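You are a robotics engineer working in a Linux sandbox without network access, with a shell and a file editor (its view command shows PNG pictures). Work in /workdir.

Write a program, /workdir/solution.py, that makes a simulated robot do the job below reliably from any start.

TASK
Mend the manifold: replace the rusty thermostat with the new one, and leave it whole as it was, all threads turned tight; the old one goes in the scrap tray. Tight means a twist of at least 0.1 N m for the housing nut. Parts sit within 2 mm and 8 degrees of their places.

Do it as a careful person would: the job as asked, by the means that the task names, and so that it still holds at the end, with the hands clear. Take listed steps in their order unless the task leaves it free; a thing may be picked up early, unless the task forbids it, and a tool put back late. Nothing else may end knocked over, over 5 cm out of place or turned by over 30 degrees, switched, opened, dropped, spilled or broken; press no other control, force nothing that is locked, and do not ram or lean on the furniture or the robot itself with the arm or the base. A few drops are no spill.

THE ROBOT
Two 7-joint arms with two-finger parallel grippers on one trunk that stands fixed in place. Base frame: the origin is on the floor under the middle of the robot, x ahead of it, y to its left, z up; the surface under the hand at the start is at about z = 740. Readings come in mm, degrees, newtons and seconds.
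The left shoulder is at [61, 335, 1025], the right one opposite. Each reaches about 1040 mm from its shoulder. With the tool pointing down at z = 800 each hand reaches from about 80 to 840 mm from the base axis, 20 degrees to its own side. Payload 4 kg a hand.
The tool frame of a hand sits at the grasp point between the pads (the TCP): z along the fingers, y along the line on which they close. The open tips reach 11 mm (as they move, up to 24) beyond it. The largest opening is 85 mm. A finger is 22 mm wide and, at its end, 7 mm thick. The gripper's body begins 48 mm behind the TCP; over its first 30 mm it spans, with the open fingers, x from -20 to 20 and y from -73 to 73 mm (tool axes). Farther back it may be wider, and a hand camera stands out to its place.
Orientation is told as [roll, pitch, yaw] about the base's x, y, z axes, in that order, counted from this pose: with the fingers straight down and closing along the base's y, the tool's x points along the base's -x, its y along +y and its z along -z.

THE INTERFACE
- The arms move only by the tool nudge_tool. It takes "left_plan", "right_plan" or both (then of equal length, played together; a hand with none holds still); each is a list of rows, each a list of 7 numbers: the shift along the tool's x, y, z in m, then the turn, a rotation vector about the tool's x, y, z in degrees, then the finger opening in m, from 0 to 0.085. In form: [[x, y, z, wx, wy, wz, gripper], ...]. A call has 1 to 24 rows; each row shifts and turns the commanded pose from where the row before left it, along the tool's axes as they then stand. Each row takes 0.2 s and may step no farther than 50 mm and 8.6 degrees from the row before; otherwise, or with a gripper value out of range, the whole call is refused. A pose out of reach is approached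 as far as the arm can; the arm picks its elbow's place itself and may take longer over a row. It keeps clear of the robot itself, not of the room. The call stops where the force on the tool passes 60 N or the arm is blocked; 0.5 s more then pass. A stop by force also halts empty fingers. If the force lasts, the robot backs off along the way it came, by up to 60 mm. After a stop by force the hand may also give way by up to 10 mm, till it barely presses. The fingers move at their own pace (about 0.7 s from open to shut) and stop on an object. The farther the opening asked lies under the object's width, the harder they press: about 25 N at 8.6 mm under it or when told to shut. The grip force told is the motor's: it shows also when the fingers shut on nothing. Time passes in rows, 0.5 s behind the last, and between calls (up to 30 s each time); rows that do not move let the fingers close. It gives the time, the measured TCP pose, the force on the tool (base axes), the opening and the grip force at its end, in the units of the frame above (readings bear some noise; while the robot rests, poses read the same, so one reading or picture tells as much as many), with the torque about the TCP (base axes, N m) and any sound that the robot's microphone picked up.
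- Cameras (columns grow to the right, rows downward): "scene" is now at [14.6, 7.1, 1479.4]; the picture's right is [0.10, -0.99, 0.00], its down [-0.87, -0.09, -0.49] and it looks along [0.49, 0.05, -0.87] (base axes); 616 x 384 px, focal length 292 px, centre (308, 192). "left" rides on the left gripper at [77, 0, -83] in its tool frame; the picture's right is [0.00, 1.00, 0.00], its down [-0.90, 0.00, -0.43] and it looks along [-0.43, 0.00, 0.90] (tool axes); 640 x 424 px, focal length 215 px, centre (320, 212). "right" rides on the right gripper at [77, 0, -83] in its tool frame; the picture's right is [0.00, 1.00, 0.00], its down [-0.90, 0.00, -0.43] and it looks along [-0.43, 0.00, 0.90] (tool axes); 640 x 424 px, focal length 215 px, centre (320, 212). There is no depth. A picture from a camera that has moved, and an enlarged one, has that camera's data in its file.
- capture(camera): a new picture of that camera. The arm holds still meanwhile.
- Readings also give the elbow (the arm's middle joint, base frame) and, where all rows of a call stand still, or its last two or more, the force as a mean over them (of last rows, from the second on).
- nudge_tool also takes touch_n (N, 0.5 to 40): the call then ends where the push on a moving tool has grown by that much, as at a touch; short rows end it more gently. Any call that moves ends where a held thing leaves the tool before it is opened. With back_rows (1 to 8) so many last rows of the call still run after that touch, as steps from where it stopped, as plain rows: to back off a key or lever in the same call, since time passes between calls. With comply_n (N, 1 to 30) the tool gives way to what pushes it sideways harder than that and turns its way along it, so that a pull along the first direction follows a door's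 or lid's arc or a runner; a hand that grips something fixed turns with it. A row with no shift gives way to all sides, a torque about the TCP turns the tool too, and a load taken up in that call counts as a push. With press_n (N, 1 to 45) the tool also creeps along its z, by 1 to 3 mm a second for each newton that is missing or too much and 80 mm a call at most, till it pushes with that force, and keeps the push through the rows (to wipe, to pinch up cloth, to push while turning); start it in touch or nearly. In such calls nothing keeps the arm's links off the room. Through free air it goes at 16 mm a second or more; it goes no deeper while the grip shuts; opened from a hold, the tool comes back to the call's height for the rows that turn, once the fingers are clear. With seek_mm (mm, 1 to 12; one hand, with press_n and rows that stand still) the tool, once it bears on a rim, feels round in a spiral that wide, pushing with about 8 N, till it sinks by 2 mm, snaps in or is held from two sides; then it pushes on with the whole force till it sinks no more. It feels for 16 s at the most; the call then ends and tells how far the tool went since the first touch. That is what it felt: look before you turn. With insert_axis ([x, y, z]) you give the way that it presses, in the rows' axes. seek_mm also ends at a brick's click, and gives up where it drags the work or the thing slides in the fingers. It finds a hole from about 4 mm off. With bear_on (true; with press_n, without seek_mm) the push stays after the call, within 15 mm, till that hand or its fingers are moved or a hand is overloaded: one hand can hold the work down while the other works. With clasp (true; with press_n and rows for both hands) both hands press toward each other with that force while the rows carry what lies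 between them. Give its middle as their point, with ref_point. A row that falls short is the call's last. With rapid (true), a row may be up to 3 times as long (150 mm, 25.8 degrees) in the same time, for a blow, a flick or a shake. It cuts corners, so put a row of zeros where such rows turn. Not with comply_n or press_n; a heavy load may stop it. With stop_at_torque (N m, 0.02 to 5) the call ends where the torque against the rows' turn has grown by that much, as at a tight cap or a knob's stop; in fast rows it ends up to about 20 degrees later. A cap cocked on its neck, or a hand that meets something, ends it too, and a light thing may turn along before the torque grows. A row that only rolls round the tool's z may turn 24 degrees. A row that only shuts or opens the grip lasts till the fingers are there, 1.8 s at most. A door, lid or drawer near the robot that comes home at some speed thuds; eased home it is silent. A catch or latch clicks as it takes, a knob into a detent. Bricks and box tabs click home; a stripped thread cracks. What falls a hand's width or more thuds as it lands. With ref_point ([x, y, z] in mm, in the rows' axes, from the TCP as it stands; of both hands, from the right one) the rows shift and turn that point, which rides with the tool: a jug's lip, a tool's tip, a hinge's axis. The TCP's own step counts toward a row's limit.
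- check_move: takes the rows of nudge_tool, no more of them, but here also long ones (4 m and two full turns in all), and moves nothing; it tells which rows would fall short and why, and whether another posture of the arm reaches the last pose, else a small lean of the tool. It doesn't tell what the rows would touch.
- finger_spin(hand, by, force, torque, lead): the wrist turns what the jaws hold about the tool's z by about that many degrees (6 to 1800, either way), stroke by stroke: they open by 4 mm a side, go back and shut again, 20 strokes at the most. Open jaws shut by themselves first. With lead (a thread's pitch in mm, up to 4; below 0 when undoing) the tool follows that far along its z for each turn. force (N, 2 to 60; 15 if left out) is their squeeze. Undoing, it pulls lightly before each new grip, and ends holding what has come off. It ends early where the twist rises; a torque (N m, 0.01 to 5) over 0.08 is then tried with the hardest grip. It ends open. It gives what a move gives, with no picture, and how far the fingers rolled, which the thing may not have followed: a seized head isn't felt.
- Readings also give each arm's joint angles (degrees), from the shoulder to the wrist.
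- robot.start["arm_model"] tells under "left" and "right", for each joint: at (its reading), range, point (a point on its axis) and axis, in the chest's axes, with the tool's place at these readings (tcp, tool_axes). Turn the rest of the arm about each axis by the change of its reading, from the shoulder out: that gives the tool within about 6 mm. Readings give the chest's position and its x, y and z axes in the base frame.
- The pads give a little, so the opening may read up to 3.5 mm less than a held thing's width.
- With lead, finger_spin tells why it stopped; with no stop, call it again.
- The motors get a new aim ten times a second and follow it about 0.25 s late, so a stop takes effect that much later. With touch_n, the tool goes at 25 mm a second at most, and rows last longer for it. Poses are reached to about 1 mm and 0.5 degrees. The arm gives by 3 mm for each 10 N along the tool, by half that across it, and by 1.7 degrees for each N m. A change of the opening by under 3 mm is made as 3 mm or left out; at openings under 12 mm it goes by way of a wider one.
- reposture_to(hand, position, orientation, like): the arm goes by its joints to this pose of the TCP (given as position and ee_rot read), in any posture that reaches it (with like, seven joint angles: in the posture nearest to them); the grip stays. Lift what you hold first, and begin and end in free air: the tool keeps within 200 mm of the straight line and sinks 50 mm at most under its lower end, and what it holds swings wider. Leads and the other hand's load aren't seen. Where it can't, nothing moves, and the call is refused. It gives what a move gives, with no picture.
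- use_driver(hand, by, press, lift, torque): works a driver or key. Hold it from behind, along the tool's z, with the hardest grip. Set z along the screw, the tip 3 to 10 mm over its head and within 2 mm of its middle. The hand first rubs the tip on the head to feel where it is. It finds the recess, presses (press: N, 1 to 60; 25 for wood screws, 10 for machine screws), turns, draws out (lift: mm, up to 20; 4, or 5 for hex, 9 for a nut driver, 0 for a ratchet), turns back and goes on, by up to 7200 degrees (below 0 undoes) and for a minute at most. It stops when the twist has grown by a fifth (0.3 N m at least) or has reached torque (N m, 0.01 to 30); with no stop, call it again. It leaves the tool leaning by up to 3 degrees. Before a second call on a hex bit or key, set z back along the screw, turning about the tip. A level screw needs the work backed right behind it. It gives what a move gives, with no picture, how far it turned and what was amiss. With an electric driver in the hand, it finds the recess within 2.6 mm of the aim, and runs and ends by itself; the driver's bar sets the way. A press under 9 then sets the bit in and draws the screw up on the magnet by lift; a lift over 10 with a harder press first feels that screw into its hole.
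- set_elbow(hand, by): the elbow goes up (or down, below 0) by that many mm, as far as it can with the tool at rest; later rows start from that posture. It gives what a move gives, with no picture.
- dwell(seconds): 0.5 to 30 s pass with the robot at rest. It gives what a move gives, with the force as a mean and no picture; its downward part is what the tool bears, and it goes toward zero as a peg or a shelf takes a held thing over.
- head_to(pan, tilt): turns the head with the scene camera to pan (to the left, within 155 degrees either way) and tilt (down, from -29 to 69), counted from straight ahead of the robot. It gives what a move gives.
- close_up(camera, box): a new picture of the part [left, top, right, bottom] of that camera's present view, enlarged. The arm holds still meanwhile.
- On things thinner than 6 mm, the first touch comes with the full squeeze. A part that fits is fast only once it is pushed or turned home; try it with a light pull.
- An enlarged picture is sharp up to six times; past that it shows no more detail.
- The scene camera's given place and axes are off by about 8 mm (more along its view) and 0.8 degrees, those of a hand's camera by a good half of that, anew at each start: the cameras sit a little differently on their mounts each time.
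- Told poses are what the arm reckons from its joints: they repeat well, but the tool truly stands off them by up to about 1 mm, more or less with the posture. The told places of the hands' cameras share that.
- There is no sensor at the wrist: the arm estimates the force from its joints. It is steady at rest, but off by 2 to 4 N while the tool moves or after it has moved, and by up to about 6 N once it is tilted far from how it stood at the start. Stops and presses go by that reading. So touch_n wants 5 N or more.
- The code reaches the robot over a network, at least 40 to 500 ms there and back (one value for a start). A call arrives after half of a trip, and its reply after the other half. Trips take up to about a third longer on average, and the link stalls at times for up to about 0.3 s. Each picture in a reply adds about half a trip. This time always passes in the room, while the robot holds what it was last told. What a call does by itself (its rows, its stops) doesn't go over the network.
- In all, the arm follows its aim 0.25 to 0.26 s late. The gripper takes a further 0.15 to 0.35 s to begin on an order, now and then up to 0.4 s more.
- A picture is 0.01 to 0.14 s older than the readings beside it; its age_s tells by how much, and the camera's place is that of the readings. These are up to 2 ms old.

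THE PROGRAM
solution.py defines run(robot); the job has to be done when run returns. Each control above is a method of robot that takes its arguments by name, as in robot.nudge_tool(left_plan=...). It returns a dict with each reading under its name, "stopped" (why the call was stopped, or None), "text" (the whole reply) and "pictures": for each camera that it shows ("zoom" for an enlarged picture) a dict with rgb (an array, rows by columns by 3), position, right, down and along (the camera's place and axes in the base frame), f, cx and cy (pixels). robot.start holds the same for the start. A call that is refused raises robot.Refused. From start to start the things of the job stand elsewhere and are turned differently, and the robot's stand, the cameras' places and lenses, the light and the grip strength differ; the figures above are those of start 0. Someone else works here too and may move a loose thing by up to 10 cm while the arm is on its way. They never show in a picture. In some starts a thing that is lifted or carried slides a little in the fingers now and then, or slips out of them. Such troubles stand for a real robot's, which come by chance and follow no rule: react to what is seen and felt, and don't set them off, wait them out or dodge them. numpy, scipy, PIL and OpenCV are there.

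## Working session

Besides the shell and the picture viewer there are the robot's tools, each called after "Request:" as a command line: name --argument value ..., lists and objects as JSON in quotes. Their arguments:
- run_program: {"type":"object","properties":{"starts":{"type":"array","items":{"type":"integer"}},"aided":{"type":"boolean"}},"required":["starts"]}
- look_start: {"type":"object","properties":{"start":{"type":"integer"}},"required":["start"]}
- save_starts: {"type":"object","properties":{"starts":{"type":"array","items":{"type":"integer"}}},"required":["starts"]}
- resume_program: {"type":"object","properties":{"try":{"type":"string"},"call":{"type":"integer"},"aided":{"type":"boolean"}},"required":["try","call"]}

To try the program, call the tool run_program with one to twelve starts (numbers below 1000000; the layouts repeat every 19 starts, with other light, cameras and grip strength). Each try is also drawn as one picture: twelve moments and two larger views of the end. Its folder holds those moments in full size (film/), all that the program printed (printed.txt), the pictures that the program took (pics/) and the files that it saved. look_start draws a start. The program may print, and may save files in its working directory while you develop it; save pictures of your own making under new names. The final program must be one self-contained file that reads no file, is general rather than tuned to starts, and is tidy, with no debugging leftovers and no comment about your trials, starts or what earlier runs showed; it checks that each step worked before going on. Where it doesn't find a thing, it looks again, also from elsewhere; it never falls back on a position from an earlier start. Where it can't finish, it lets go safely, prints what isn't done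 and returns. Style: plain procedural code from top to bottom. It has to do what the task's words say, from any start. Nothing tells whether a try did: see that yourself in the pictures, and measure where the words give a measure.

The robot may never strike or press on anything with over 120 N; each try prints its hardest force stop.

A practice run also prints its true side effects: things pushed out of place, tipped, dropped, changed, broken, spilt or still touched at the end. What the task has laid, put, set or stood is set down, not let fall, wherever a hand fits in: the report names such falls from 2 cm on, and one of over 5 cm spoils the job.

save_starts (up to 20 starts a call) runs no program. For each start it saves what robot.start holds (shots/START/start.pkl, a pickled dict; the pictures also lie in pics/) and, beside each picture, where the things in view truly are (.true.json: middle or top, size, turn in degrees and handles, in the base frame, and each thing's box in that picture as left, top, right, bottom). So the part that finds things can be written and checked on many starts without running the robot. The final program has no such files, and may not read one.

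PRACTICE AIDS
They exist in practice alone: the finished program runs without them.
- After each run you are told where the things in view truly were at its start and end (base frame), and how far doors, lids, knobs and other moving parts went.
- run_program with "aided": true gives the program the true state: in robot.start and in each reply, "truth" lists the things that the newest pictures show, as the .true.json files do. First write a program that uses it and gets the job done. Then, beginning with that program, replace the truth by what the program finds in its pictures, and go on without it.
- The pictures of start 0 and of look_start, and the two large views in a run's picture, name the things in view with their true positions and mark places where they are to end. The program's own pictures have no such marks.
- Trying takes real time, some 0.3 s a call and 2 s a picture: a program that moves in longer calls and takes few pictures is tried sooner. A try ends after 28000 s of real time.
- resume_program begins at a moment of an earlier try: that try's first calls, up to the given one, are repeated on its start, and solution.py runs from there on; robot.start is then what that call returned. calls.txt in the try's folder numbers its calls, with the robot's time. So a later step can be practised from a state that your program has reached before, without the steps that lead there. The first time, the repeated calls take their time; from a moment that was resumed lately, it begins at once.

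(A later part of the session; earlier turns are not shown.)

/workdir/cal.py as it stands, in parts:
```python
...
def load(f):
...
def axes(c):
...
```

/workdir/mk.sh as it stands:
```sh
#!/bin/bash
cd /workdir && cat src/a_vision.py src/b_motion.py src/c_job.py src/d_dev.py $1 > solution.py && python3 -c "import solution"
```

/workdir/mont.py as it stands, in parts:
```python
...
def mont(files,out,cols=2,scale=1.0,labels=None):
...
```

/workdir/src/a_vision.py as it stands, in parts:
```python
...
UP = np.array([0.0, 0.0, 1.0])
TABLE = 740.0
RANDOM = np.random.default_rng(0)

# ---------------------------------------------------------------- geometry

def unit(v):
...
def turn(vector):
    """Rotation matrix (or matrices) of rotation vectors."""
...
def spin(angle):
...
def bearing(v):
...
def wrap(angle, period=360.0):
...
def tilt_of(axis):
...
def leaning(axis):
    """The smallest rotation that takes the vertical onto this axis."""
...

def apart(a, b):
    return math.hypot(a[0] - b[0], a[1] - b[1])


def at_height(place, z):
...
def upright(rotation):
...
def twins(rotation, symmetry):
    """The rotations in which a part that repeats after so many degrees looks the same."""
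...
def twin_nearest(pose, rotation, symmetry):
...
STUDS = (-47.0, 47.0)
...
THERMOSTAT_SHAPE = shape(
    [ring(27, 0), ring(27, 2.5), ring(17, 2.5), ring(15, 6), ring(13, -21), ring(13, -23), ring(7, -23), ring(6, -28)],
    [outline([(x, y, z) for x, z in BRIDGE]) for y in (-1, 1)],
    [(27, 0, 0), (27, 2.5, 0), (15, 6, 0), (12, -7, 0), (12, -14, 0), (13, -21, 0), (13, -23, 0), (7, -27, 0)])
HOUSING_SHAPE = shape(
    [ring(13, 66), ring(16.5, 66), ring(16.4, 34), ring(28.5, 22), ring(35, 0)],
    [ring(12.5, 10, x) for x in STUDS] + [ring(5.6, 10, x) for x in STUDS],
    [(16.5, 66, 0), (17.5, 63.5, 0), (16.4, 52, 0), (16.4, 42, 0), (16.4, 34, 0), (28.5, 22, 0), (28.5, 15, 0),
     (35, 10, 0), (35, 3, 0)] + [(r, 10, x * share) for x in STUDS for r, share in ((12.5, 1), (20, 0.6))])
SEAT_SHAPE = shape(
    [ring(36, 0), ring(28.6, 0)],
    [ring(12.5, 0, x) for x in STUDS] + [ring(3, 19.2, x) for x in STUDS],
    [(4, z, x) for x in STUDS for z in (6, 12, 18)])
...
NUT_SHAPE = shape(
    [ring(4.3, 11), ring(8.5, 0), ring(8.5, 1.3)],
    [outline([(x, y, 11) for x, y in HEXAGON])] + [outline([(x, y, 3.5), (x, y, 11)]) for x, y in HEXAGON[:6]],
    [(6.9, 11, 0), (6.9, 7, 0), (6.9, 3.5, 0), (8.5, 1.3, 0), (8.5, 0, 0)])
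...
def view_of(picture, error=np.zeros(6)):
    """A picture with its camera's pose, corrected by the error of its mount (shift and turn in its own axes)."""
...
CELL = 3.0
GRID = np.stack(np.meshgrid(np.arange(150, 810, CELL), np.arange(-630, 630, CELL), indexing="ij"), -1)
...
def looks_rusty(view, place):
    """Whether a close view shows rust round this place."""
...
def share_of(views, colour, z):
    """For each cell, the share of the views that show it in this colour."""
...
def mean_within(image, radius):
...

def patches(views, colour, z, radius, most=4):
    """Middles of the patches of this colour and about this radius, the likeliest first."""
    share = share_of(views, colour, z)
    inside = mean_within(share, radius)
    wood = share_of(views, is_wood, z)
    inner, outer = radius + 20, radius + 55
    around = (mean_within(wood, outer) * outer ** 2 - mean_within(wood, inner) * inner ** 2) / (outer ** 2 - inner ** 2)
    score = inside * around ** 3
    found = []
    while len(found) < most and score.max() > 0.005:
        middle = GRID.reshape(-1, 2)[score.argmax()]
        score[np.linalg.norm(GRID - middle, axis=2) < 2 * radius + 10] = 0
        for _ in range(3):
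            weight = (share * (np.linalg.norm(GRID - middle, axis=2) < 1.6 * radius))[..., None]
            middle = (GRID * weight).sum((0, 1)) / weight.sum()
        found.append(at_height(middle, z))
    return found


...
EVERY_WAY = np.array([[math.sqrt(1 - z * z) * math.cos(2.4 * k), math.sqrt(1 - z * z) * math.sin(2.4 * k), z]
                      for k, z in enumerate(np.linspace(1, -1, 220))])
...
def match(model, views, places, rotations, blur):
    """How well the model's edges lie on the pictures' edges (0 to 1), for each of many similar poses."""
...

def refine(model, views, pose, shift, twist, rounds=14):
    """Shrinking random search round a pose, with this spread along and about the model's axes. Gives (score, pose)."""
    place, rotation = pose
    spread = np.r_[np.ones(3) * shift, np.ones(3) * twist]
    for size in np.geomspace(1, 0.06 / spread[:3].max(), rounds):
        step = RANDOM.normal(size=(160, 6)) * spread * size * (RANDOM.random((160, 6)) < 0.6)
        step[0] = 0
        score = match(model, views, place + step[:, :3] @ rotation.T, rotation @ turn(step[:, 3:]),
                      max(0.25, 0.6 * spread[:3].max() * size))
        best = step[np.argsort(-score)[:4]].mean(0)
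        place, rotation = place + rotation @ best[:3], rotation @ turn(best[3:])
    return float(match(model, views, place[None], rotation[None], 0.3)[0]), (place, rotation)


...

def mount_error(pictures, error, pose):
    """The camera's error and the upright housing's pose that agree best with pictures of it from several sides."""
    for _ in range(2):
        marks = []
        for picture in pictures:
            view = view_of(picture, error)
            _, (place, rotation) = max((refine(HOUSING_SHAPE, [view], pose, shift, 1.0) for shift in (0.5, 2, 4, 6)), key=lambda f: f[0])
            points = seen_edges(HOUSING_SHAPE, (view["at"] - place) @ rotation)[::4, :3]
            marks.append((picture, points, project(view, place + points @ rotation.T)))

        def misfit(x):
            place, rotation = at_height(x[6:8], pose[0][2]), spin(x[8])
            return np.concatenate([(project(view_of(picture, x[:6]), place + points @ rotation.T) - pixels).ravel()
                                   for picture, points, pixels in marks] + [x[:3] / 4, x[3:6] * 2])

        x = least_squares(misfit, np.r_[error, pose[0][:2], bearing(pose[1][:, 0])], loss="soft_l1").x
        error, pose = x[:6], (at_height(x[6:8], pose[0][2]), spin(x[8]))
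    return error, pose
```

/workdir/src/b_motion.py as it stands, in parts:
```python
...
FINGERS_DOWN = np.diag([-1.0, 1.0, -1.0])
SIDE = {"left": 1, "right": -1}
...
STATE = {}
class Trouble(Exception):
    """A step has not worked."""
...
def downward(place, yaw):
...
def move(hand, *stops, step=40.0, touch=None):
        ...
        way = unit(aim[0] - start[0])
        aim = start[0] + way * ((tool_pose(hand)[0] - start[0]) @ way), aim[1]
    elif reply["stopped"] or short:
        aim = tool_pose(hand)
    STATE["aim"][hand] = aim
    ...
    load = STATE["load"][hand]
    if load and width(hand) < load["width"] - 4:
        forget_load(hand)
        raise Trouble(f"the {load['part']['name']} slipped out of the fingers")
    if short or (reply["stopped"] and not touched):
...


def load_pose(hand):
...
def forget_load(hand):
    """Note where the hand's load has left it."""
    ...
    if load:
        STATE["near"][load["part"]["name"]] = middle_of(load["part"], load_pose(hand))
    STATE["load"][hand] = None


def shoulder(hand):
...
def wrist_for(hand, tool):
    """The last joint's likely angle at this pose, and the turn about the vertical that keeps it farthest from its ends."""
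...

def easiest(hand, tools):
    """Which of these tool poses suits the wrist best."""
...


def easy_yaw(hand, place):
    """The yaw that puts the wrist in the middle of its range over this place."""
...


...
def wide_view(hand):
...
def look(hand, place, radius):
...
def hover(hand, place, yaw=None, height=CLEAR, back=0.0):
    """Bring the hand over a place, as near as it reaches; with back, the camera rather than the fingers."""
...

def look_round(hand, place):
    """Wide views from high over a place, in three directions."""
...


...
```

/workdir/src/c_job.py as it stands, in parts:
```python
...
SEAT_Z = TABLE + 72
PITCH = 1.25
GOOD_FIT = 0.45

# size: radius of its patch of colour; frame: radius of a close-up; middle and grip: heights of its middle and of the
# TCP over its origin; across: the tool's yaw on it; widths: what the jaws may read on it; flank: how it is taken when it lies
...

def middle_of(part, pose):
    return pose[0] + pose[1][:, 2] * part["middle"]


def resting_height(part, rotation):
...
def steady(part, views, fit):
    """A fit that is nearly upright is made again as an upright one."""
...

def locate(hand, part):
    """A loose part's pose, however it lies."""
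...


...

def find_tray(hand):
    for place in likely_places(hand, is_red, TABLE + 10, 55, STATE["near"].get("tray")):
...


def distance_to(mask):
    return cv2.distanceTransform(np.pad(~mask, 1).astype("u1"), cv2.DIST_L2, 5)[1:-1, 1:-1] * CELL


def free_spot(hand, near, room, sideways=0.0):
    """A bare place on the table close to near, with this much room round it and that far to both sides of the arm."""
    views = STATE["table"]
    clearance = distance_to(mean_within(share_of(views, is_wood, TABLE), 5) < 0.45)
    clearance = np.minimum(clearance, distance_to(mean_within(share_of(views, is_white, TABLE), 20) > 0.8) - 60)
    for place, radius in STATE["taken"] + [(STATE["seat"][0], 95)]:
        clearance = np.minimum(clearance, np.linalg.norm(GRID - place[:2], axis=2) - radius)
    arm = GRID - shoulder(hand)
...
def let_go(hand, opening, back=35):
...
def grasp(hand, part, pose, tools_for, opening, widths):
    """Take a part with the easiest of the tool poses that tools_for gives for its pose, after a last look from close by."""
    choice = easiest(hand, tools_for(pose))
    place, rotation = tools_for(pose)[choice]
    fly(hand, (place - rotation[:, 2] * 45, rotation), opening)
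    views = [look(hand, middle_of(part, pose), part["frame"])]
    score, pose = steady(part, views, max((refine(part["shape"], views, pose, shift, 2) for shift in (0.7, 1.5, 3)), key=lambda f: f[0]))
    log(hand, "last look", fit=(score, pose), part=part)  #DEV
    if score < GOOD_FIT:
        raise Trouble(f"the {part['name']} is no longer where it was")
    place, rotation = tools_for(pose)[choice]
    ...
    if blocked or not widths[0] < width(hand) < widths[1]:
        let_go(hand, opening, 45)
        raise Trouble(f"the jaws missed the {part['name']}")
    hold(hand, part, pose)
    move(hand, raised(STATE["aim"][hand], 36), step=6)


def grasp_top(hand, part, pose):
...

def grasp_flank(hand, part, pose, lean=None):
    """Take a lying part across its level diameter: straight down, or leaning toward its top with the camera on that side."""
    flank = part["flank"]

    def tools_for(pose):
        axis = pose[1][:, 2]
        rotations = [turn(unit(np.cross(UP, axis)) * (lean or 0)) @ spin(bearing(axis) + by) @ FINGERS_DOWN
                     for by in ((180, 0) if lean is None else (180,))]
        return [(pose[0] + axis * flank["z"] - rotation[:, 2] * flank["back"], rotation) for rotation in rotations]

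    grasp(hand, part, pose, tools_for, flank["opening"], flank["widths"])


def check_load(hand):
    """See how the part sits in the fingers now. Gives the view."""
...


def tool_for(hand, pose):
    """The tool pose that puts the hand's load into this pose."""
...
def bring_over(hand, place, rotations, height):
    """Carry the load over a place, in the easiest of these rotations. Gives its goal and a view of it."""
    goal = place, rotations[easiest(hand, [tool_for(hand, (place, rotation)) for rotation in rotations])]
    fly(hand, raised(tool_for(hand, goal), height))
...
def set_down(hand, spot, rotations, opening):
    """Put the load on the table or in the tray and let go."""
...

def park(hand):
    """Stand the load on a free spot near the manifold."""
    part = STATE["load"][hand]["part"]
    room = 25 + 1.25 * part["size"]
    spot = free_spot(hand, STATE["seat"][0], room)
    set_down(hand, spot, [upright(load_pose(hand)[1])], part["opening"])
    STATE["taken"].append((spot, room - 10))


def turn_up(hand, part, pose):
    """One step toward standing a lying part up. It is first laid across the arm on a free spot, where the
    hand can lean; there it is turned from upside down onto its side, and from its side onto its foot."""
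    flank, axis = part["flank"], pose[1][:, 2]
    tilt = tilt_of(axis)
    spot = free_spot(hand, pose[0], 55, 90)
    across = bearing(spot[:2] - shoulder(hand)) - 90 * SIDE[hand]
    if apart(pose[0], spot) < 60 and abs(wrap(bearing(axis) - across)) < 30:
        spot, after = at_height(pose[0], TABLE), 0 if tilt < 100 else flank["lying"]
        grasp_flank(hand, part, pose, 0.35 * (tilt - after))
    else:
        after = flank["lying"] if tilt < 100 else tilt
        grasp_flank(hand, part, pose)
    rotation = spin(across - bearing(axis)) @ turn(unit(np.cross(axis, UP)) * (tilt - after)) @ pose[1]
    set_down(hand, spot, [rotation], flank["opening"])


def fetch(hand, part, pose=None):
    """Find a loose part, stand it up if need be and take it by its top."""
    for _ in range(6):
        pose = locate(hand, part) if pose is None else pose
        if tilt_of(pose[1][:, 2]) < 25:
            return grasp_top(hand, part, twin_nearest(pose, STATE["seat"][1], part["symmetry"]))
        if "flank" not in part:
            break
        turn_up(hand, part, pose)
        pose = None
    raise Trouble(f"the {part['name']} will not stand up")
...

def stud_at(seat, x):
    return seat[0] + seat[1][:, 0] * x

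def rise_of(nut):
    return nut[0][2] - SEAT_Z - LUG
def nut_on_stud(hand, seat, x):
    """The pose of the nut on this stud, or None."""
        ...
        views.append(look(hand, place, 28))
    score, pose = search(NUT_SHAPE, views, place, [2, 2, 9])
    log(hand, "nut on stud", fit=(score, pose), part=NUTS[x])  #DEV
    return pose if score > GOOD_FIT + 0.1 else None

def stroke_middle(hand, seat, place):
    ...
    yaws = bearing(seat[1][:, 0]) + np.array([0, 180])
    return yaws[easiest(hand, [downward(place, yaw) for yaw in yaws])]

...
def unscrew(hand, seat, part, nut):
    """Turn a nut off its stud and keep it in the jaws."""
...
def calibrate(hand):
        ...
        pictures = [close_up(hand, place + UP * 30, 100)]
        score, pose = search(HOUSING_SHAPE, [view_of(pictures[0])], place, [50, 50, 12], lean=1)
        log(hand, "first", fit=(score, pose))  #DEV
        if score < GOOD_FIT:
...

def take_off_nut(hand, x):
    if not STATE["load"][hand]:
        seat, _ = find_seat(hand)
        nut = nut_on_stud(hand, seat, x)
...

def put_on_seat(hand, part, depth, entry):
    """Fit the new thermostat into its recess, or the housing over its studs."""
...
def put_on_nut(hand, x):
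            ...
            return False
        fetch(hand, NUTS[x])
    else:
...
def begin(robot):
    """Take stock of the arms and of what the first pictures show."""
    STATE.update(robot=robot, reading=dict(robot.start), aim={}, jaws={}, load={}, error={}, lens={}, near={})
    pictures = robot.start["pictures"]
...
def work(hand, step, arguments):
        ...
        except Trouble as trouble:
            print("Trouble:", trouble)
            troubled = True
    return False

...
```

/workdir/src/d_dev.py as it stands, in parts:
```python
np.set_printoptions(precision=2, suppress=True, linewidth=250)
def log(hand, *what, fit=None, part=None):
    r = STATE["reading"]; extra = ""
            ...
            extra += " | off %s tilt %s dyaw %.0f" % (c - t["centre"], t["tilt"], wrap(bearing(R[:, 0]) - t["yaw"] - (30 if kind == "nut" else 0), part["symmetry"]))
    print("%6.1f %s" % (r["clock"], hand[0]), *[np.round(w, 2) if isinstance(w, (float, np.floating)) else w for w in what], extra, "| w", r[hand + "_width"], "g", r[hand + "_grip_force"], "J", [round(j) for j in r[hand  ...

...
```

```bash
cd /workdir; grep -v -e drift -e " pull" runs/018_start3/printed.txt | sed 's/ g [0-9.]* J.*//' | cut -c1-220 | sed -n 7,90p
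```

```text
  56.0 r calibrated [ 3.62 -3.63  7.62  0.3   0.07 -0.13] [0.69 0.65 0.65 0.66] score 0.65 at [374.25 -95.58 812.  ] tilt 0.0 yaw 88.1 | off [-0.75  0.42  0.  ] tilt 0 dyaw 0 | w 85.3
  56.0 r STEP take off the first nut  | w 85.3
  61.5 r seat 0.33 0.68 score 0.68 at [374.19 -95.39 812.  ] tilt 0.0 yaw 88.0 | w 85.3
  68.2 r nut on stud score 0.83 at [ 372.34 -142.43  821.72] tilt 0.0 yaw 177.7 | off [-1.66  0.57  0.22] tilt 0 dyaw -0 | w 85.3
 214.2 r spot [264.   9.] 56.78 35.0  | w 12.8
 220.7 r load [-0.4  -0.18 -0.3 ] -0.35 [-0.1  -0.09 -1.64] score 0.75 at [264.57   8.58 761.3 ] tilt 0.0 yaw -60.4 | off [-0.43 -0.42 -1.2 ] tilt 0 dyaw 2 | w 12.8
 225.4 r lowered [-0.44  0.38 -0.7 ]  | w 12.8
 227.2 r STEP take off the second nut  | w 24.4
 232.6 r seat 0.3 0.66 score 0.66 at [374.19 -95.51 812.  ] tilt 0.0 yaw 88.1 | w 24.4
 238.8 r nut on stud score 0.91 at [375.72 -48.68 821.62] tilt 0.0 yaw 177.7 | off [-1.28  0.32  0.12] tilt 0 dyaw -0 | w 24.4
 387.5 r spot [348.  66.] 59.95 35.0  | w 12.8
 391.3 r load [-0.22 -0.6  -0.18] 0.85 [-0.   -0.09 -1.51] score 0.76 at [347.85  65.67 761.68] tilt 0.0 yaw -60.5 | off [-0.15 -0.33 -0.82] tilt 0 dyaw 1 | w 12.8
 396.1 r lowered [ 0.03  0.77 -0.52]  | w 12.8
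 397.7 r STEP take off the housing  | w 24.4
 403.9 r seat 0.32 0.78 score 0.78 at [374.13 -95.7  812.  ] tilt 0.0 yaw 87.9 | w 24.4
 407.4 r last look score 0.74 at [374.35 -95.63 812.14] tilt 0.0 yaw 88.0 | off [-0.65  0.37  0.14] tilt 0 dyaw -0 | w 55.1
 412.2 r grasp False [ 0.55 -0.27 -0.24]  | w 32.8
 414.0 r spot [273. 120.] 66.0 68.75  | w 32.8
 420.1 r load [-0.89 -0.    3.4 ] 3.41 [-0.   -0.1  -3.22] score 0.74 at [273.07 119.7  758.33] tilt 0.0 yaw 91.2 | off [-0.93 -0.3   0.33] tilt 0 dyaw 0 | w 32.8
 424.9 r lowered [0.29 0.83 0.13]  | w 32.8
 426.6 r STEP put the rusty thermostat in the scrap tray  | w 55.7
 430.4 r tray [ 408.6  -346.63  750.  ]  | w 55.7
 434.0 r locate rusty thermostat [374.13 -95.7  812.  ] score 0.69 at [374.08 -95.69 808.87] tilt 0.0 yaw 87.9 | off [-0.92  0.31 -0.13] tilt 0 dyaw -0 | w 55.7
 438.5 r last look score 0.80 at [374.04 -95.67 808.53] tilt 0.0 yaw 88.1 | off [-0.96  0.33 -0.47] tilt 0 dyaw 0 | w 28.4
 442.6 r grasp False [ 0.46  0.17 -0.53]  | w 11.9
 448.7 r load [0.08 0.04 5.94] 4.87 [ 0.    0.   -0.16] score 0.63 at [ 408.91 -346.59  786.79] tilt 0.0 yaw 59.9 | off [-1.09  0.41  0.79] tilt 1 dyaw -0 | w 11.9
 453.1 r lowered [0.51 0.24 0.49]  | w 11.9
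 458.1 r tray [ 408.69 -348.15  750.  ]  | w 28.1
 460.8 r locate rusty thermostat [ 409.11 -346.39  772.49] score 0.74 at [ 409.62 -346.36  771.87] tilt 0.0 yaw 59.3 | off [-1.38  0.64 -0.13] tilt 0 dyaw -1 | w 28.1
 460.8 l STEP fit the new thermostat  | w 85.3
 467.0 l locate new thermostat [387.05 251.24 770.  ] score 0.79 at [391.08 247.83 777.65] tilt 9.7 yaw 58.1 | off [-0.31  1.38 -0.3 ] tilt 9 dyaw 0 | w 85.3
 467.0 l sits [ 16.95 343.52 -31.35] 29.84  | w 85.3
 473.9 l last look score 0.85 at [391.61 247.44 777.83] tilt 9.6 yaw 58.1 | off [ 0.22  0.98 -0.11] tilt 9 dyaw 0 | w 28.1
 478.0 l grasp False [ 0.39 -0.16 -0.08]  | w 11.9
 484.8 l seat 0.73 0.28 score 0.73 at [375.32 -95.17 812.  ] tilt 0.0 yaw 87.9 | w 11.9
 488.6 l load [-1.54  0.31 -1.09] 0.13 [-0.28 -0.14  0.17] score 0.55 at [376.72 -94.58 834.61] tilt 0.0 yaw -92.0 | off [0.72 0.42 0.61] tilt 1 dyaw 0 | w 11.9
 493.7 l lowered [-0.2  -0.02  0.51]  | w 11.9
 498.4 l locate new thermostat [375.07 -95.18 809.51] score 0.78 at [375.2  -94.66 809.05] tilt 0.0 yaw 88.3 | off [0.2  0.34 0.05] tilt 0 dyaw 0 | w 28.1
 498.4 l sits [-0.12  0.51  0.05] 0.45  | w 28.1
 498.4 r STEP put the housing back  | w 28.1
 507.5 r resync [-1.59 -0.33  1.5 ] [ 0.05  0.09 -0.02]  | w 28.1
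 508.6 r locate housing [273.29 120.83 770.13] score 0.76 at [273.31 120.41 739.95] tilt 0.0 yaw 88.1 | off [-0.69  0.41 -0.05] tilt 0 dyaw 0 | w 28.1
 508.6 r sits [-102.01  215.58  -72.05] 0.25  | w 28.1
 512.5 r last look score 0.77 at [273.4  120.3  740.42] tilt 0.0 yaw 88.1 | off [-0.6   0.3   0.42] tilt 0 dyaw 0 | w 55.1
 517.1 r grasp False [ 0.2  -0.    0.08]  | w 32.8
 522.5 r seat 0.71 0.27 score 0.71 at [374.27 -95.42 812.  ] tilt 0.0 yaw 88.1 | w 32.8
 525.5 r load [-0.4  -0.23 -0.23] -0.08 [ 0.   -0.3  -0.09] score 0.69 at [375.03 -94.97 853.85] tilt 0.0 yaw 88.2 | off [-0.97  0.03 -0.15] tilt 0 dyaw 0 | w 32.8
 532.7 r lowered [0.45 0.15 0.15]  | w 32.8
 537.1 r locate housing [374.73 -95.21 842.15] score 0.76 at [374.6  -95.3  811.95] tilt 0.0 yaw 88.3 | off [-1.4  -0.3  -0.05] tilt 0 dyaw 0 | w 55.7
 537.1 r sits [ 0.32  0.12 -0.05] 0.2  | w 55.7
 537.1 r STEP put the first nut back  | w 55.7
 539.8 r seat 0.32 0.71 score 0.71 at [374.78 -95.11 812.  ] tilt 0.0 yaw 88.3 | w 55.7
 546.0 r nut on stud score 0.32 at [ 376.33 -143.62  819.02] tilt 0.0 yaw 44.3 | off [ 112.33 -153.62   79.52] tilt 0 dyaw -13 | w 55.7
 550.9 r locate first nut [263.56   9.38 744.8 ] score 0.84 at [262.88  10.03 739.59] tilt 0.0 yaw 56.8 | off [-1.12  0.03  0.09] tilt 0 dyaw -0 | w 55.7
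 554.7 r last look score 0.93 at [263.09  10.06 740.33] tilt 0.0 yaw 116.6 | off [-0.91  0.06  0.83] tilt 0 dyaw -0 | w 24.4
 558.9 r grasp False [0.51 0.04 0.37]  | w 12.8
 565.1 r load [0.57 0.37 3.36] 2.38 [-0.09  0.2  -1.16] score 0.74 at [ 374.04 -141.49  850.18] tilt 0.0 yaw 179.0 | off [ 0.04 -0.49 -1.32] tilt 1 dyaw 1 | w 12.8
 565.1 r stud 0.54 [-0.86 -0.27  0.  ]  | w 12.8
 570.0 r lowered [ 0.09 -0.23 -1.02]  | w 12.8
 572.9 r tug 0.0  | w 12.8
 578.8 r seat 0.31 0.67 score 0.67 at [374.28 -94.98 812.  ] tilt 0.0 yaw 88.2 | w 20.3
 584.5 r nut on stud score 0.88 at [ 372.17 -142.55  829.08] tilt 0.0 yaw 177.2 | off [-0.83  0.45 -0.42] tilt 0 dyaw 0 | w 20.3
 741.5 r down 821.69  | w 13.9
 747.2 r seat 0.31 0.68 score 0.68 at [374.23 -95.12 812.  ] tilt 0.0 yaw 88.1 | w 19.1
 753.3 r nut on stud score 0.83 at [ 372.54 -142.67  822.47] tilt 0.0 yaw 98.0 | off [-0.46  0.33  0.97] tilt 0 dyaw -1 | w 19.1
 753.3 r STEP put the second nut back  | w 19.1
 757.8 r seat 0.32 0.7 score 0.70 at [374.32 -95.14 812.  ] tilt 0.0 yaw 88.2 | w 19.1
 763.7 r nut on stud score 0.32 at [379.21 -46.57 819.15] tilt 0.0 yaw 90.1 | off [ 6.21 96.43 -2.35] tilt 0 dyaw -9 | w 19.1
 767.9 r locate second nut [347.98  66.79 744.98] score 0.87 at [347.62  67.96 740.3 ] tilt 0.0 yaw 116.8 | off [-1.38  0.96  0.8 ] tilt 0 dyaw -0 | w 19.1
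 770.8 r last look score 0.92 at [347.72  67.98 740.83] tilt 0.0 yaw 116.4 | off [-1.28  0.98  1.33] tilt 0 dyaw -1 | w 24.1
 774.9 r grasp False [-0.12  0.42  0.27]  | w 12.8
 778.6 r NOTE thud stopped in row 8 (right hand): the held thing left the tool; the commanded pose is now the measured one []  | w 0.0
Trouble: the second nut slipped out of the fingers
 783.3 r seat 0.3 0.68 score 0.68 at [374.43 -95.03 812.  ] tilt 0.0 yaw 88.2 | w 8.1
 789.2 r nut on stud score 0.34 at [379.26 -47.23 818.65] tilt 0.0 yaw 88.3 | off [ 6.26 95.77 -2.85] tilt 0 dyaw -11 | w 8.1
 792.9 r locate second nut [358.76  23.75 902.43] score 0.55 at [348.7   23.29 908.1 ] tilt 90.1 yaw 45.0 | off [ -0.39 -23.59 163.09] tilt 0 dyaw -23 | w 8.1
Trouble: the second nut will not stand up
 796.7 r seat 0.3 0.66 score 0.66 at [374.29 -94.97 812.  ] tilt 0.0 yaw 88.4 | w 8.1
 802.7 r nut on stud score 0.33 at [379.17 -46.86 819.13] tilt 0.0 yaw 89.6 | off [ 6.17 96.14 -2.37] tilt 0 dyaw -9 | w 8.1
 806.5 r locate second nut [352.61  19.41 908.09] score 0.54 at [343.4   19.79 916.31] tilt 90.4 yaw 40.0 | off [ -5.67 -27.06 171.27] tilt 0 dyaw -28 | w 8.1
Trouble: the second nut will not stand up
 810.2 r seat 0.3 0.68 score 0.68 at [374.29 -95.03 812.  ] tilt 0.0 yaw 88.2 | w 8.1
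 816.1 r nut on stud score 0.31 at [379.41 -46.97 819.74] tilt 0.0 yaw 138.4 | off [ 6.41 96.03 -1.76] tilt 0 dyaw -21 | w 8.1
 820.3 r locate second nut [347.33  15.94 916.27] score 0.54 at [339.58  15.65 920.14] tilt 89.3 yaw -142.0 | off [ -9.46 -31.17 175.21] tilt 0 dyaw -30 | w 8.1
```

```bash
cd /workdir && for s in 5 7 8 9 12 15 2; do echo == $s; grep -e Trouble -e NOTE -e resync runs/018_start$s/printed.txt | sed 's/ g [0-9.]* J.*//' | cut -c1-200; done
```

```text
== 5
 488.4 r resync [-1.2 -2.2 -1. ] [ 0.  0. -0.]  | w 12.9
 537.0 r resync [1.18 1.05 1.7 ] [-0.2   0.22 -0.15]  | w 55.4
== 7
 516.8 l resync [ 2.6  -0.26  1.46] [-0.14 -0.17  0.35]  | w 11.8
== 8
== 9
== 12
1170.4 r resync [ 1.73 -0.03 -1.3 ] [-0.02 -0.14  0.  ]  | w 18.8
== 15
Trouble: the second nut is no longer where it was
1034.8 r resync [-1.42  1.14 -0.9 ] [0.07 0.19 0.11]  | w 12.9
== 2
 236.5 r resync [ 1.   0.4 -1.8] [-0.2  0.   0. ]  | w 13.2
 472.5 r resync [-1.07 -1.61 -0.91] [-0.21 -0.24 -0.18]  | w 12.0
 495.5 l resync [-1.28 -1.54  0.2 ] [-0.2   0.02  0.04]  | w 85.2
```

```bash
cd /workdir && ls runs/018_start3/pics/*_right.png | tr '\n' ' '; python3 - <<'E'
import glob,os
a=sorted(glob.glob('runs/018_start3/pics/*_right.png'))[1:4]+sorted(glob.glob('runs/018_start3/pics/*_zoom.png'))[4:5]
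os.system('python3 mont.py tmp/o.png 2 1.0 '+' '.join(a))
E
```

```text
runs/018_start3/pics/000_right.png runs/018_start3/pics/035_right.png runs/018_start3/pics/040_right.png runs/018_start3/pics/044_right.png runs/018_start3/pics/222_right.png runs/018_start3/pics/243_right.png 
```

View /workdir/tmp/o.png

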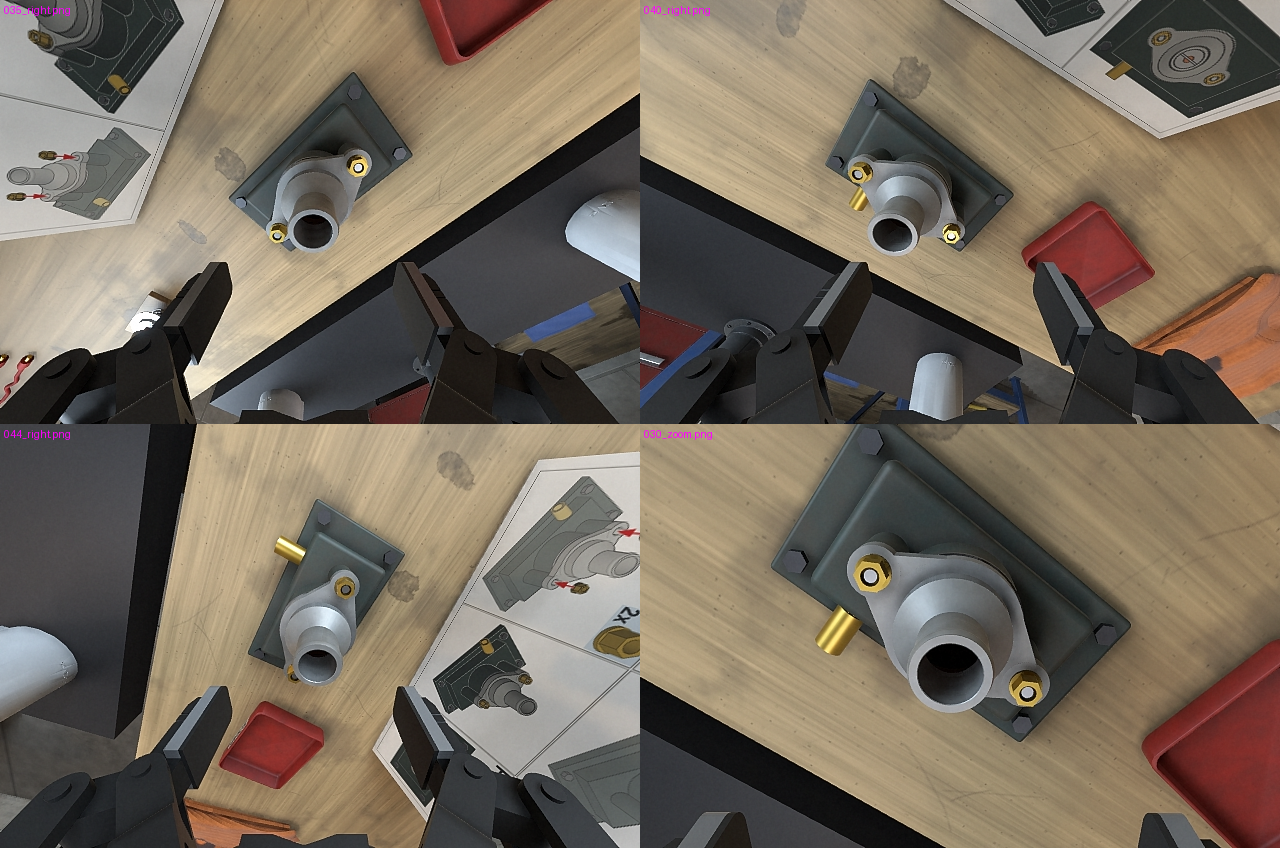

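```bash
cd /workdir && python3 - <<'E'
def sub(s,a,b,n=1):
    assert s.count(a)>=1,a
    return s.replace(a,b) if n==0 else s.replace(a,b,n)
def between(s,a,b,new):
    i=s.index(a); j=s.index(b,i); return s[:i]+new+s[j:]
s=open('src/a_vision.py').read()
s=between(s,'def patches(','    inner, outer','''def patches(views, colour, z, radius, most=4, grounds=(is_wood,)):
    """Middles of the patches of this colour and about this radius that lie on such ground, the likeliest first."""
    share = share_of(views, colour, z)
    inside = mean_within(share, radius)
    ground = sum(share_of(views, each, z) for each in grounds)
''')
s=sub(s,'(mean_within(wood, outer) * outer ** 2 - mean_within(wood, inner) * inner ** 2)','(mean_within(ground, outer) * outer ** 2 - mean_within(ground, inner) * inner ** 2)')
s=between(s,'def refine(','def mount_error','''def refine(model, views, pose, shift, twist, line=np.zeros(3), rounds=14):
    """Shrinking random search round a pose, with this spread along and about the model's axes and along a line.

    Gives (score, pose).
    """
    place, rotation = pose
    spread = np.r_[np.ones(3) * shift, np.ones(3) * twist, 1]
    for size in np.geomspace(1, 0.06 / spread[:3].max(), rounds):
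        step = RANDOM.normal(size=(160, 7)) * spread * size * (RANDOM.random((160, 7)) < 0.6)
        step[0] = 0
        shifts = step[:, :3] @ rotation.T + step[:, 6:] * line
        score = match(model, views, place + shifts, rotation @ turn(step[:, 3:6]), max(0.25, 0.6 * spread[:3].max() * size))
        best = np.argsort(-score)[:4]
        place, rotation = place + shifts[best].mean(0), rotation @ turn(step[best, 3:6].mean(0))
    return float(match(model, views, place[None], rotation[None], 0.3)[0]), (place, rotation)


def search(model, views, middles, reach, axes=(UP,), lean=0.0):
    """The best pose within a level reach of a row of middles, with the model's z axis within about lean of one of these axes."""
    step = 0.6 + np.hypot(*model["round"][:, :2].T).max() / 8
    steps = np.arange(-int(reach / step), int(reach / step) + 1) * step
    places = (np.stack(np.meshgrid(steps, steps, 0), -1) + middles).reshape(-1, 3)
    line = (middles[-1] - middles[0]) / len(middles)
    body = dict(model, edges=model["round"][::2])
    seeds = []
    for axis in axes:
        score = match(body, views, places, leaning(axis)[None], 0.7 * step)
        seeds += [(score[i], (places[i], leaning(axis))) for i in np.argsort(-score)[:max(2, 24 // len(axes))]]
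    shift = np.array([1, 1, len(middles) > 1]) * step / 2
    seeds = [refine(body, views, pose, shift, [lean, lean, 0], line, 8) for _, pose in sorted(seeds, key=lambda s: -s[0])[:40]]
    fits = []
    for _, (place, rotation) in sorted(seeds, key=lambda s: -s[0])[:8]:
        rolls = rotation @ spin(np.arange(0, 180, 3.0))
        score = [match(model, views, place[None], roll[None], 0.3 * step)[0] for roll in rolls]
        fits.append(refine(model, views, (place, rolls[np.argmax(score)]), shift / 2, [lean / 3, lean / 3, 2], line / 2))
    return max(fits, key=lambda f: f[0])


def along_sight(view, place, heights):
    """The points at these heights on the line of sight to a place."""
    sight = place - view["at"]
    return place + np.outer(heights - place[2], sight / sight[2])


''')
s=sub(s,'''def patches(views''','''def distance_to(mask):
    return cv2.distanceTransform(np.pad(~mask, 1).astype("u1"), cv2.DIST_L2, 5)[1:-1, 1:-1] * CELL


def read_off(image, places):
    """The values of an image of the grid at these places (rows by columns by x, y)."""
    cells = ((places - GRID[0, 0]) / CELL).astype("f4")
    return cv2.remap(image.astype("f4"), cells[..., 1], cells[..., 0], cv2.INTER_NEAREST)


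def patches(views''')
s=sub(s,'''def apart(a, b):''','''def heading(rotation):
    """The way in which a lying part's top points; for one on its head, a way in which it can tip."""
    return bearing(rotation[:, 2 if tilt_of(rotation[:, 2]) < 165 else 1])


def apart(a, b):''')
open('src/a_vision.py','w').write(s)

s=open('src/b_motion.py').read()
s=between(s,'def easiest(','def easy_yaw','''def by_ease(hand, tools):
    """The order in which these tool poses suit the wrist."""
    return np.argsort([max(abs(angle), 70) + 0.1 * abs(by) for angle, by in (wrist_for(hand, tool) for tool in tools)])


''')
s=s[:s.index('def look_round')]+'''def off_leaflet():
    """For each cell of the grid, the distance to the upright leaflet, which no hand may come near."""
    return distance_to(mean_within(share_of(STATE["table"], is_white, TABLE), 20) > 0.8)


def likely_places(hand, colour, z, radius, near, confirm=None):
    """Places to look for a thing: where it should be, then patches of its colour seen from there and from elsewhere."""
    if near is not None:
        yield near
    room = off_leaflet()
    grounds = (is_wood, is_dark_green, is_red) if confirm else (is_wood,)
    for lookout in ([] if near is None else [near]) + [(x, y * SIDE[hand]) for y in (150, 380, -80) for x in (360, 500)]:
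        yaw = easy_yaw(hand, lookout)
        for by in (0, -75, 75):
            hover(hand, lookout, yaw + by, TABLE + 320)
            places = [confirm(place) if confirm else place for place in patches([wide_view(hand)], colour, z, radius, 4, grounds)]
            log(hand, "lookout", lookout, by, places)  #DEV
            yield from (place for place in places
                        if place is not None and apart(place, shoulder(hand)) < 720 and read_off(room, place[None, None, :2]) > 20)
'''
s=sub(s,'''        forget_load(hand)
        raise Trouble''','''        STATE["dropped"].add(load["part"]["name"])
        forget_load(hand)
        raise Trouble''')
s=sub(s,'''        STATE["near"][load["part"]["name"]] = middle_of(load["part"], load_pose(hand))
''','''        part, place = load["part"], middle_of(load["part"], load_pose(hand))
        STATE["near"][part["name"]] = place if place[2] < TABLE + 110 else at_height(place, TABLE + part["size"])
''')
open('src/b_motion.py','w').write(s)

s=open('src/c_job.py').read()
s=between(s,'# size: radius','def middle_of','''# size: radius of its patch of colour; frame: radius of a close-up; fit: least score of a true fit; middle and grip:
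# heights of its middle and of the TCP over its origin; across: the tool's yaw on it; widths: what the jaws may read on it.
# flank tells how it is taken when it lies: at z along its axis, with the tips so far over the ground and beyond the
# TCP; and how far it is turned in one go, for which share of that the hand leans as it takes it.
NUT = {"shape": NUT_SHAPE, "colour": is_brass, "size": 8, "frame": 22, "fit": 0.62, "middle": 5.5, "grip": 28.0,
       "across": 0, "symmetry": 60, "opening": 24, "widths": (11.5, 15.3),
       "flank": {"z": 14, "over": 2.5, "beyond": 24.2, "turn": 60, "share": 0, "opening": 26, "widths": (11.5, 18)}}
NUTS = {STUDS[0]: dict(NUT, name="first nut", stud=STUDS[0]), STUDS[1]: dict(NUT, name="second nut", stud=STUDS[1])}
HOUSING = {"name": "housing", "shape": HOUSING_SHAPE, "colour": is_steel, "size": 35, "frame": 62, "fit": 0.45, "middle": 30, "grip": 61.0,
           "across": 90, "symmetry": 180, "opening": 55, "widths": (30, 36),
           "flank": {"z": 52, "over": 6, "beyond": 23.5, "turn": 60, "share": 0, "opening": 50, "widths": (30, 37)}}
NEW = {"name": "new thermostat", "shape": THERMOSTAT_SHAPE, "colour": is_steel, "size": 22, "frame": 40, "fit": 0.45, "middle": 0, "grip": 32.5,
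       "across": 0, "symmetry": 180, "opening": 28, "widths": (9, 14),
       "flank": {"z": 1.2, "over": 10, "beyond": 20.3, "turn": 80, "share": 0.35, "opening": 68, "widths": (50, 56)}}
RUSTY = dict(NEW, name="rusty thermostat", colour=is_brown)
PARTS = [*NUTS.values(), HOUSING, NEW, RUSTY]


''')
s=between(s,'def locate(','def find_tray','''def stud_at(x):
    return STATE["seat"][0] + STATE["seat"][1][:, 0] * x


def recognise(hand, part, place):
    """The part's pose if it lies on the line of sight to this place, else None."""
    view = look(hand, place, part["frame"] + 20)
    middles = along_sight(view, place, np.linspace(TABLE + 5, SEAT_Z + 45, 12))
    reach = 8 + part["size"] / 2
    fit = search(part["shape"], [view], middles - UP * part["middle"], reach, lean=2)
    if fit[0] < part["fit"] + 0.2:
        fit = max(fit, search(part["shape"], [view], middles, reach + part["middle"] / 2, EVERY_WAY, 5), key=lambda f: f[0])
    score, pose = steady(part, [view], fit)
    log(hand, "locate", part["name"], place, fit=(score, pose), part=part)  #DEV
    other_thermostat = part["shape"] is THERMOSTAT_SHAPE and looks_rusty(view, pose[0]) != (part is RUSTY)
    other_nut = "stud" in part and apart(pose[0], stud_at(-part["stud"])) < 8 and pose[0][2] > SEAT_Z
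    return pose if score > part["fit"] and not other_thermostat and not other_nut else None


def locate(hand, part):
    """A loose part's pose, however it lies."""
    def confirm(place):
        pose = recognise(hand, part, place)
        return pose and middle_of(part, pose)

    for place in likely_places(hand, part["colour"], TABLE + part["size"], part["size"], STATE["near"].get(part["name"]), confirm):
        yaw = easy_yaw(hand, place)
        for by in (0, 70):
            hover(hand, place, yaw + by)
            pose = recognise(hand, part, place)
            if pose:
                STATE["near"][part["name"]] = middle_of(part, pose)
                return pose
    raise Trouble(f"the {part['name']} is nowhere to be seen")


def find_seat(hand):
    """The pose of the thermostat's seat on the manifold, with or without the housing on it."""
    for place in likely_places(hand, is_dark_green, TABLE + 25, 70, STATE["seat"][0]):
        place = at_height(place, SEAT_Z)
        hover(hand, place, back=60)
        views = [look(hand, place + UP * 15, 85)]
        for reach in (5, 45):
            score, pose = max((search(model, views, [place], reach) for model in (SEAT_SHAPE, HOUSING_SHAPE)), key=lambda f: f[0])
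            log(hand, "seat", fit=(score, pose))  #DEV
            if score > 0.5:
                STATE["seat"] = twin_nearest(pose, STATE["seat"][1], 180)
                return STATE["seat"]
    raise Trouble("the manifold is nowhere to be seen")


''')
s=between(s,'def distance_to','# ------','''def free_spot(hand, near, room, sideways=0.0, but=None):
    """A bare place on the table close to near, with this much room round it and that far to both sides of the arm."""
    wood = share_of(STATE["table"], is_wood, TABLE)
    things = [(STATE["near"][part["name"]], 1.6 * part["size"] + 10) for part in PARTS if part is not but and part["name"] in STATE["near"]]
    clearances = [np.linalg.norm(GRID - place[:2], axis=2) - radius for place, radius in things + STATE["taken"] + [(STATE["seat"][0], 95)]]
    clearance = np.min(clearances + [distance_to(mean_within(wood, 5) < 0.45), off_leaflet() - 60], 0)
    arm = GRID - shoulder(hand)
    least = np.min([read_off(clearance, GRID + way * unit(arm)[..., ::-1] * [-1, 1]) for way in (-sideways, 0, sideways)], 0)
    off_edge = distance_to(mean_within(wood, 80) < 0.1) - 55
    strain = np.abs(np.linalg.norm(arm, axis=2) - 450) - 140
    cost = np.linalg.norm(GRID - near[:2], axis=2) - 2 * np.minimum(least, room + 25) - 2 * np.minimum(off_edge, 120)
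    cost += 30 * (np.maximum(room - least, 0) + np.maximum(strain, 0))
    log(hand, "spot", GRID.reshape(-1, 2)[cost.argmin()], least.ravel()[cost.argmin()], room, off_edge.ravel()[cost.argmin()])  #DEV
    return at_height(GRID.reshape(-1, 2)[cost.argmin()], TABLE)


''')
s=sub(s,'''    choice = easiest(hand, tools_for(pose))
''','''    choices = by_ease(hand, tools_for(pose))[:3]
    choice = choices[STATE["misses"] % len(choices)]
''')
s=sub(s,'''    score, pose = steady(part, views, max((refine(part["shape"], views, pose, shift, 2) for shift in (0.7, 1.5, 3)), key=lambda f: f[0]))
''','''    fits = [refine(part["shape"], views, pose, shift, 2, 2 * unit(pose[0] - views[0]["at"])) for shift in (0.7, 1.5, 3)]
    score, pose = steady(part, views, max(fits, key=lambda f: f[0]))
''')
s=sub(s,'''    if score < GOOD_FIT:
        raise Trouble(f"the {part['name']} is no longer''','''    if score < part["fit"]:
        raise Trouble(f"the {part['name']} is no longer''')
s=sub(s,'''        let_go(hand, opening, 45)
        raise Trouble(f"the jaws missed the {part['name']}")
''','''        STATE["misses"] += 1
        let_go(hand, opening, 45)
        raise Trouble(f"the jaws missed the {part['name']}")
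    STATE["misses"] = 0
''')
s=between(s,'def grasp_flank','def check_load','''def grasp_flank(hand, part, pose, lean=None):
    """Take a lying part across its level diameter: straight down, or leaning toward its top with the camera on that side."""
    flank = part["flank"]

    def tools_for(pose):
        tips = at_height(pose[0] + pose[1][:, 2] * flank["z"], pose[0][2] - resting_height(part, pose[1]) + flank["over"])
        rotations = [spin(heading(pose[1])) @ turn([0, lean or 0, 0]) @ spin(by) @ FINGERS_DOWN for by in ((180, 0) if lean is None else (180,))]
        return [(tips - rotation[:, 2] * flank["beyond"], rotation) for rotation in rotations]

    grasp(hand, part, pose, tools_for, flank["opening"], flank["widths"])


''')
s=sub(s,'rotations[easiest(hand, [tool_for(hand, (place, rotation)) for rotation in rotations])]','rotations[by_ease(hand, [tool_for(hand, (place, rotation)) for rotation in rotations])[0]]')
s=sub(s,'yaws[easiest(hand, [downward(place, yaw) for yaw in yaws])]','yaws[by_ease(hand, [downward(place, yaw) for yaw in yaws])[0]]')
s=between(s,'def park(','# ------','''def park(hand):
    """Stand the load on a free spot near the manifold; a nut on its own side, so that it never passes over the opening."""
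    part = STATE["load"][hand]["part"]
    spot = free_spot(hand, stud_at(2.5 * part.get("stud", 0)), 25 + 1.25 * part["size"], but=part)
    set_down(hand, spot, [upright(load_pose(hand)[1])], part["opening"])


def turn_up(hand, part, pose):
    """One step toward standing a lying part up, on a free spot where the hand can lean across its arm, away from the manifold.

    Where the hand has to lean to take the part, too, it first only lays it ready there.
    """
    flank, tilt, way = part["flank"], tilt_of(pose[1][:, 2]), heading(pose[1])
    spot = free_spot(hand, pose[0], 55, 90, part)
    arm = bearing(spot[:2] - shoulder(hand))
    across = arm + math.copysign(90, wrap(bearing(STATE["seat"][0] - spot) - arm))
    by = min(tilt, flank["turn"])
    if flank["share"] and (apart(pose[0], spot) > 60 or abs(wrap(way - across)) > 30):
        by = tilt - LYING if tilt < 100 else 0
        grasp_flank(hand, part, pose)
    else:
        grasp_flank(hand, part, pose, flank["share"] * by)
    set_down(hand, spot, [spin(across) @ turn([0, -by, 0]) @ spin(-way) @ pose[1]], flank["opening"])


def fetch(hand, part, pose):
    """Take a loose part by its top, after standing it up if need be."""
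    for _ in range(6):
        if tilt_of(pose[1][:, 2]) < 25:
            return grasp_top(hand, part, twin_nearest(pose, STATE["seat"][1], part["symmetry"]))
        turn_up(hand, part, pose)
        pose = locate(hand, part)
    raise Trouble(f"the {part['name']} will not stand up")


''')
s=sub(s,'GOOD_FIT = 0.45\n','LYING = 59  # the tilt of a thermostat on its side\n')
s=between(s,'def stud_at(seat, x):','def rise_of','')
s=sub(s,'stud_at(seat, x)','stud_at(x)',0)
s=sub(s,'search(NUT_SHAPE, views, place, [2, 2, 9])','search(NUT_SHAPE, views, place + np.outer(np.linspace(-8, 8, 11), UP), 2)')
s=sub(s,'score > GOOD_FIT + 0.1','score > 0.55')
s=sub(s,'''        score, pose = search(HOUSING_SHAPE, [view_of(pictures[0])], place, [50, 50, 12], lean=1)
''','''        view = view_of(pictures[0])
        score, pose = search(HOUSING_SHAPE, [view], along_sight(view, place, SEAT_Z + np.array([-8, 0, 8])), 50, lean=1)
''')
s=sub(s,'GOOD_FIT','HOUSING["fit"]',0)
s=sub(s,'seat, _ = find_seat(hand)','seat = find_seat(hand)',0)
s=between(s,'def take_off_nut','def put_on_seat','''def set_aside(hand, part):
    if not STATE["load"][hand]:
        pose = locate(hand, part)
        if tilt_of(pose[1][:, 2]) < 10 and pose[0][2] < TABLE + 6:
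            return True
        fetch(hand, part, pose)
    park(hand)
    return False


def take_off_nut(hand, x):
    if not STATE["load"][hand] and NUTS[x]["name"] not in STATE["near"]:
        seat = find_seat(hand)
        nut = nut_on_stud(hand, seat, x)
        if nut is None:
            raise Trouble(f"the {NUTS[x]['name']} is not to be seen on its stud")
        unscrew(hand, seat, NUTS[x], nut)
    return set_aside(hand, NUTS[x])


def take_off_housing(hand):
    if not STATE["load"][hand] and HOUSING["name"] not in STATE["near"]:
        grasp_top(hand, HOUSING, find_seat(hand))
    return set_aside(hand, HOUSING)


def scrap_rusty(hand):
    name = RUSTY["name"]
    if name not in STATE["near"]:
        STATE["near"][name] = find_seat(hand)[0]
    tray = find_tray(hand)
    if not STATE["load"][hand]:
        pose = locate(hand, RUSTY)
        if apart(pose[0], tray) < 45 and pose[0][2] < TABLE + 38 and name not in STATE["dropped"]:
            return True
        STATE["dropped"].discard(name)
        fetch(hand, RUSTY, pose)
    set_down(hand, at_height(tray, TABLE + 4), twins(np.eye(3), 30), RUSTY["opening"])
    return False


''')
s=sub(s,'fetch(hand, NUTS[x])','fetch(hand, NUTS[x], locate(hand, NUTS[x]))')
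s=sub(s,'lens={}, near={})','lens={}, near={},\n                 dropped=set(), misses=0)')
open('src/c_job.py','w').write(s)

s=open('src/d_dev.py').read()
s=sub(s,', flush=True)',', flush=True, file=LOG)')
s=sub(s,'def log(','LOG = open("log.txt", "w")\ndef log(')
open('src/d_dev.py','w').write(s)
s=open('src/c_job.py').read()
s=sub(s,'''            print("Trouble:", trouble)
''','''            print("Trouble:", trouble)
            log(hand, "TROUBLE", str(trouble))  #DEV
''')
open('src/c_job.py','w').write(s)
E
./mk.sh; grep -n "nut on stud" runs/018_start3/printed.txt | head -2 | cut -c1-80; awk '$2>207 && $2<232' runs/018_start3/calls.txt
```

```text
10:  68.2 r nut on stud score 0.83 at [ 372.34 -142.43  821.72] tilt 0.0 yaw 177
23: 238.8 r nut on stud score 0.91 at [375.72 -48.68 821.62] tilt 0.0 yaw 177.7 
88 207.4 s nudge_tool
89 210.7 s nudge_tool
90 212.8 s nudge_tool
91 214.2 s nudge_tool
92 219.7 s nudge_tool
93 220.7 s dwell
94 220.8 s close_up
95 221.7 s nudge_tool
96 223.1 s nudge_tool
97 223.8 s nudge_tool
98 225.4 s nudge_tool
99 227.2 s nudge_tool
100 231.6 s nudge_tool
```

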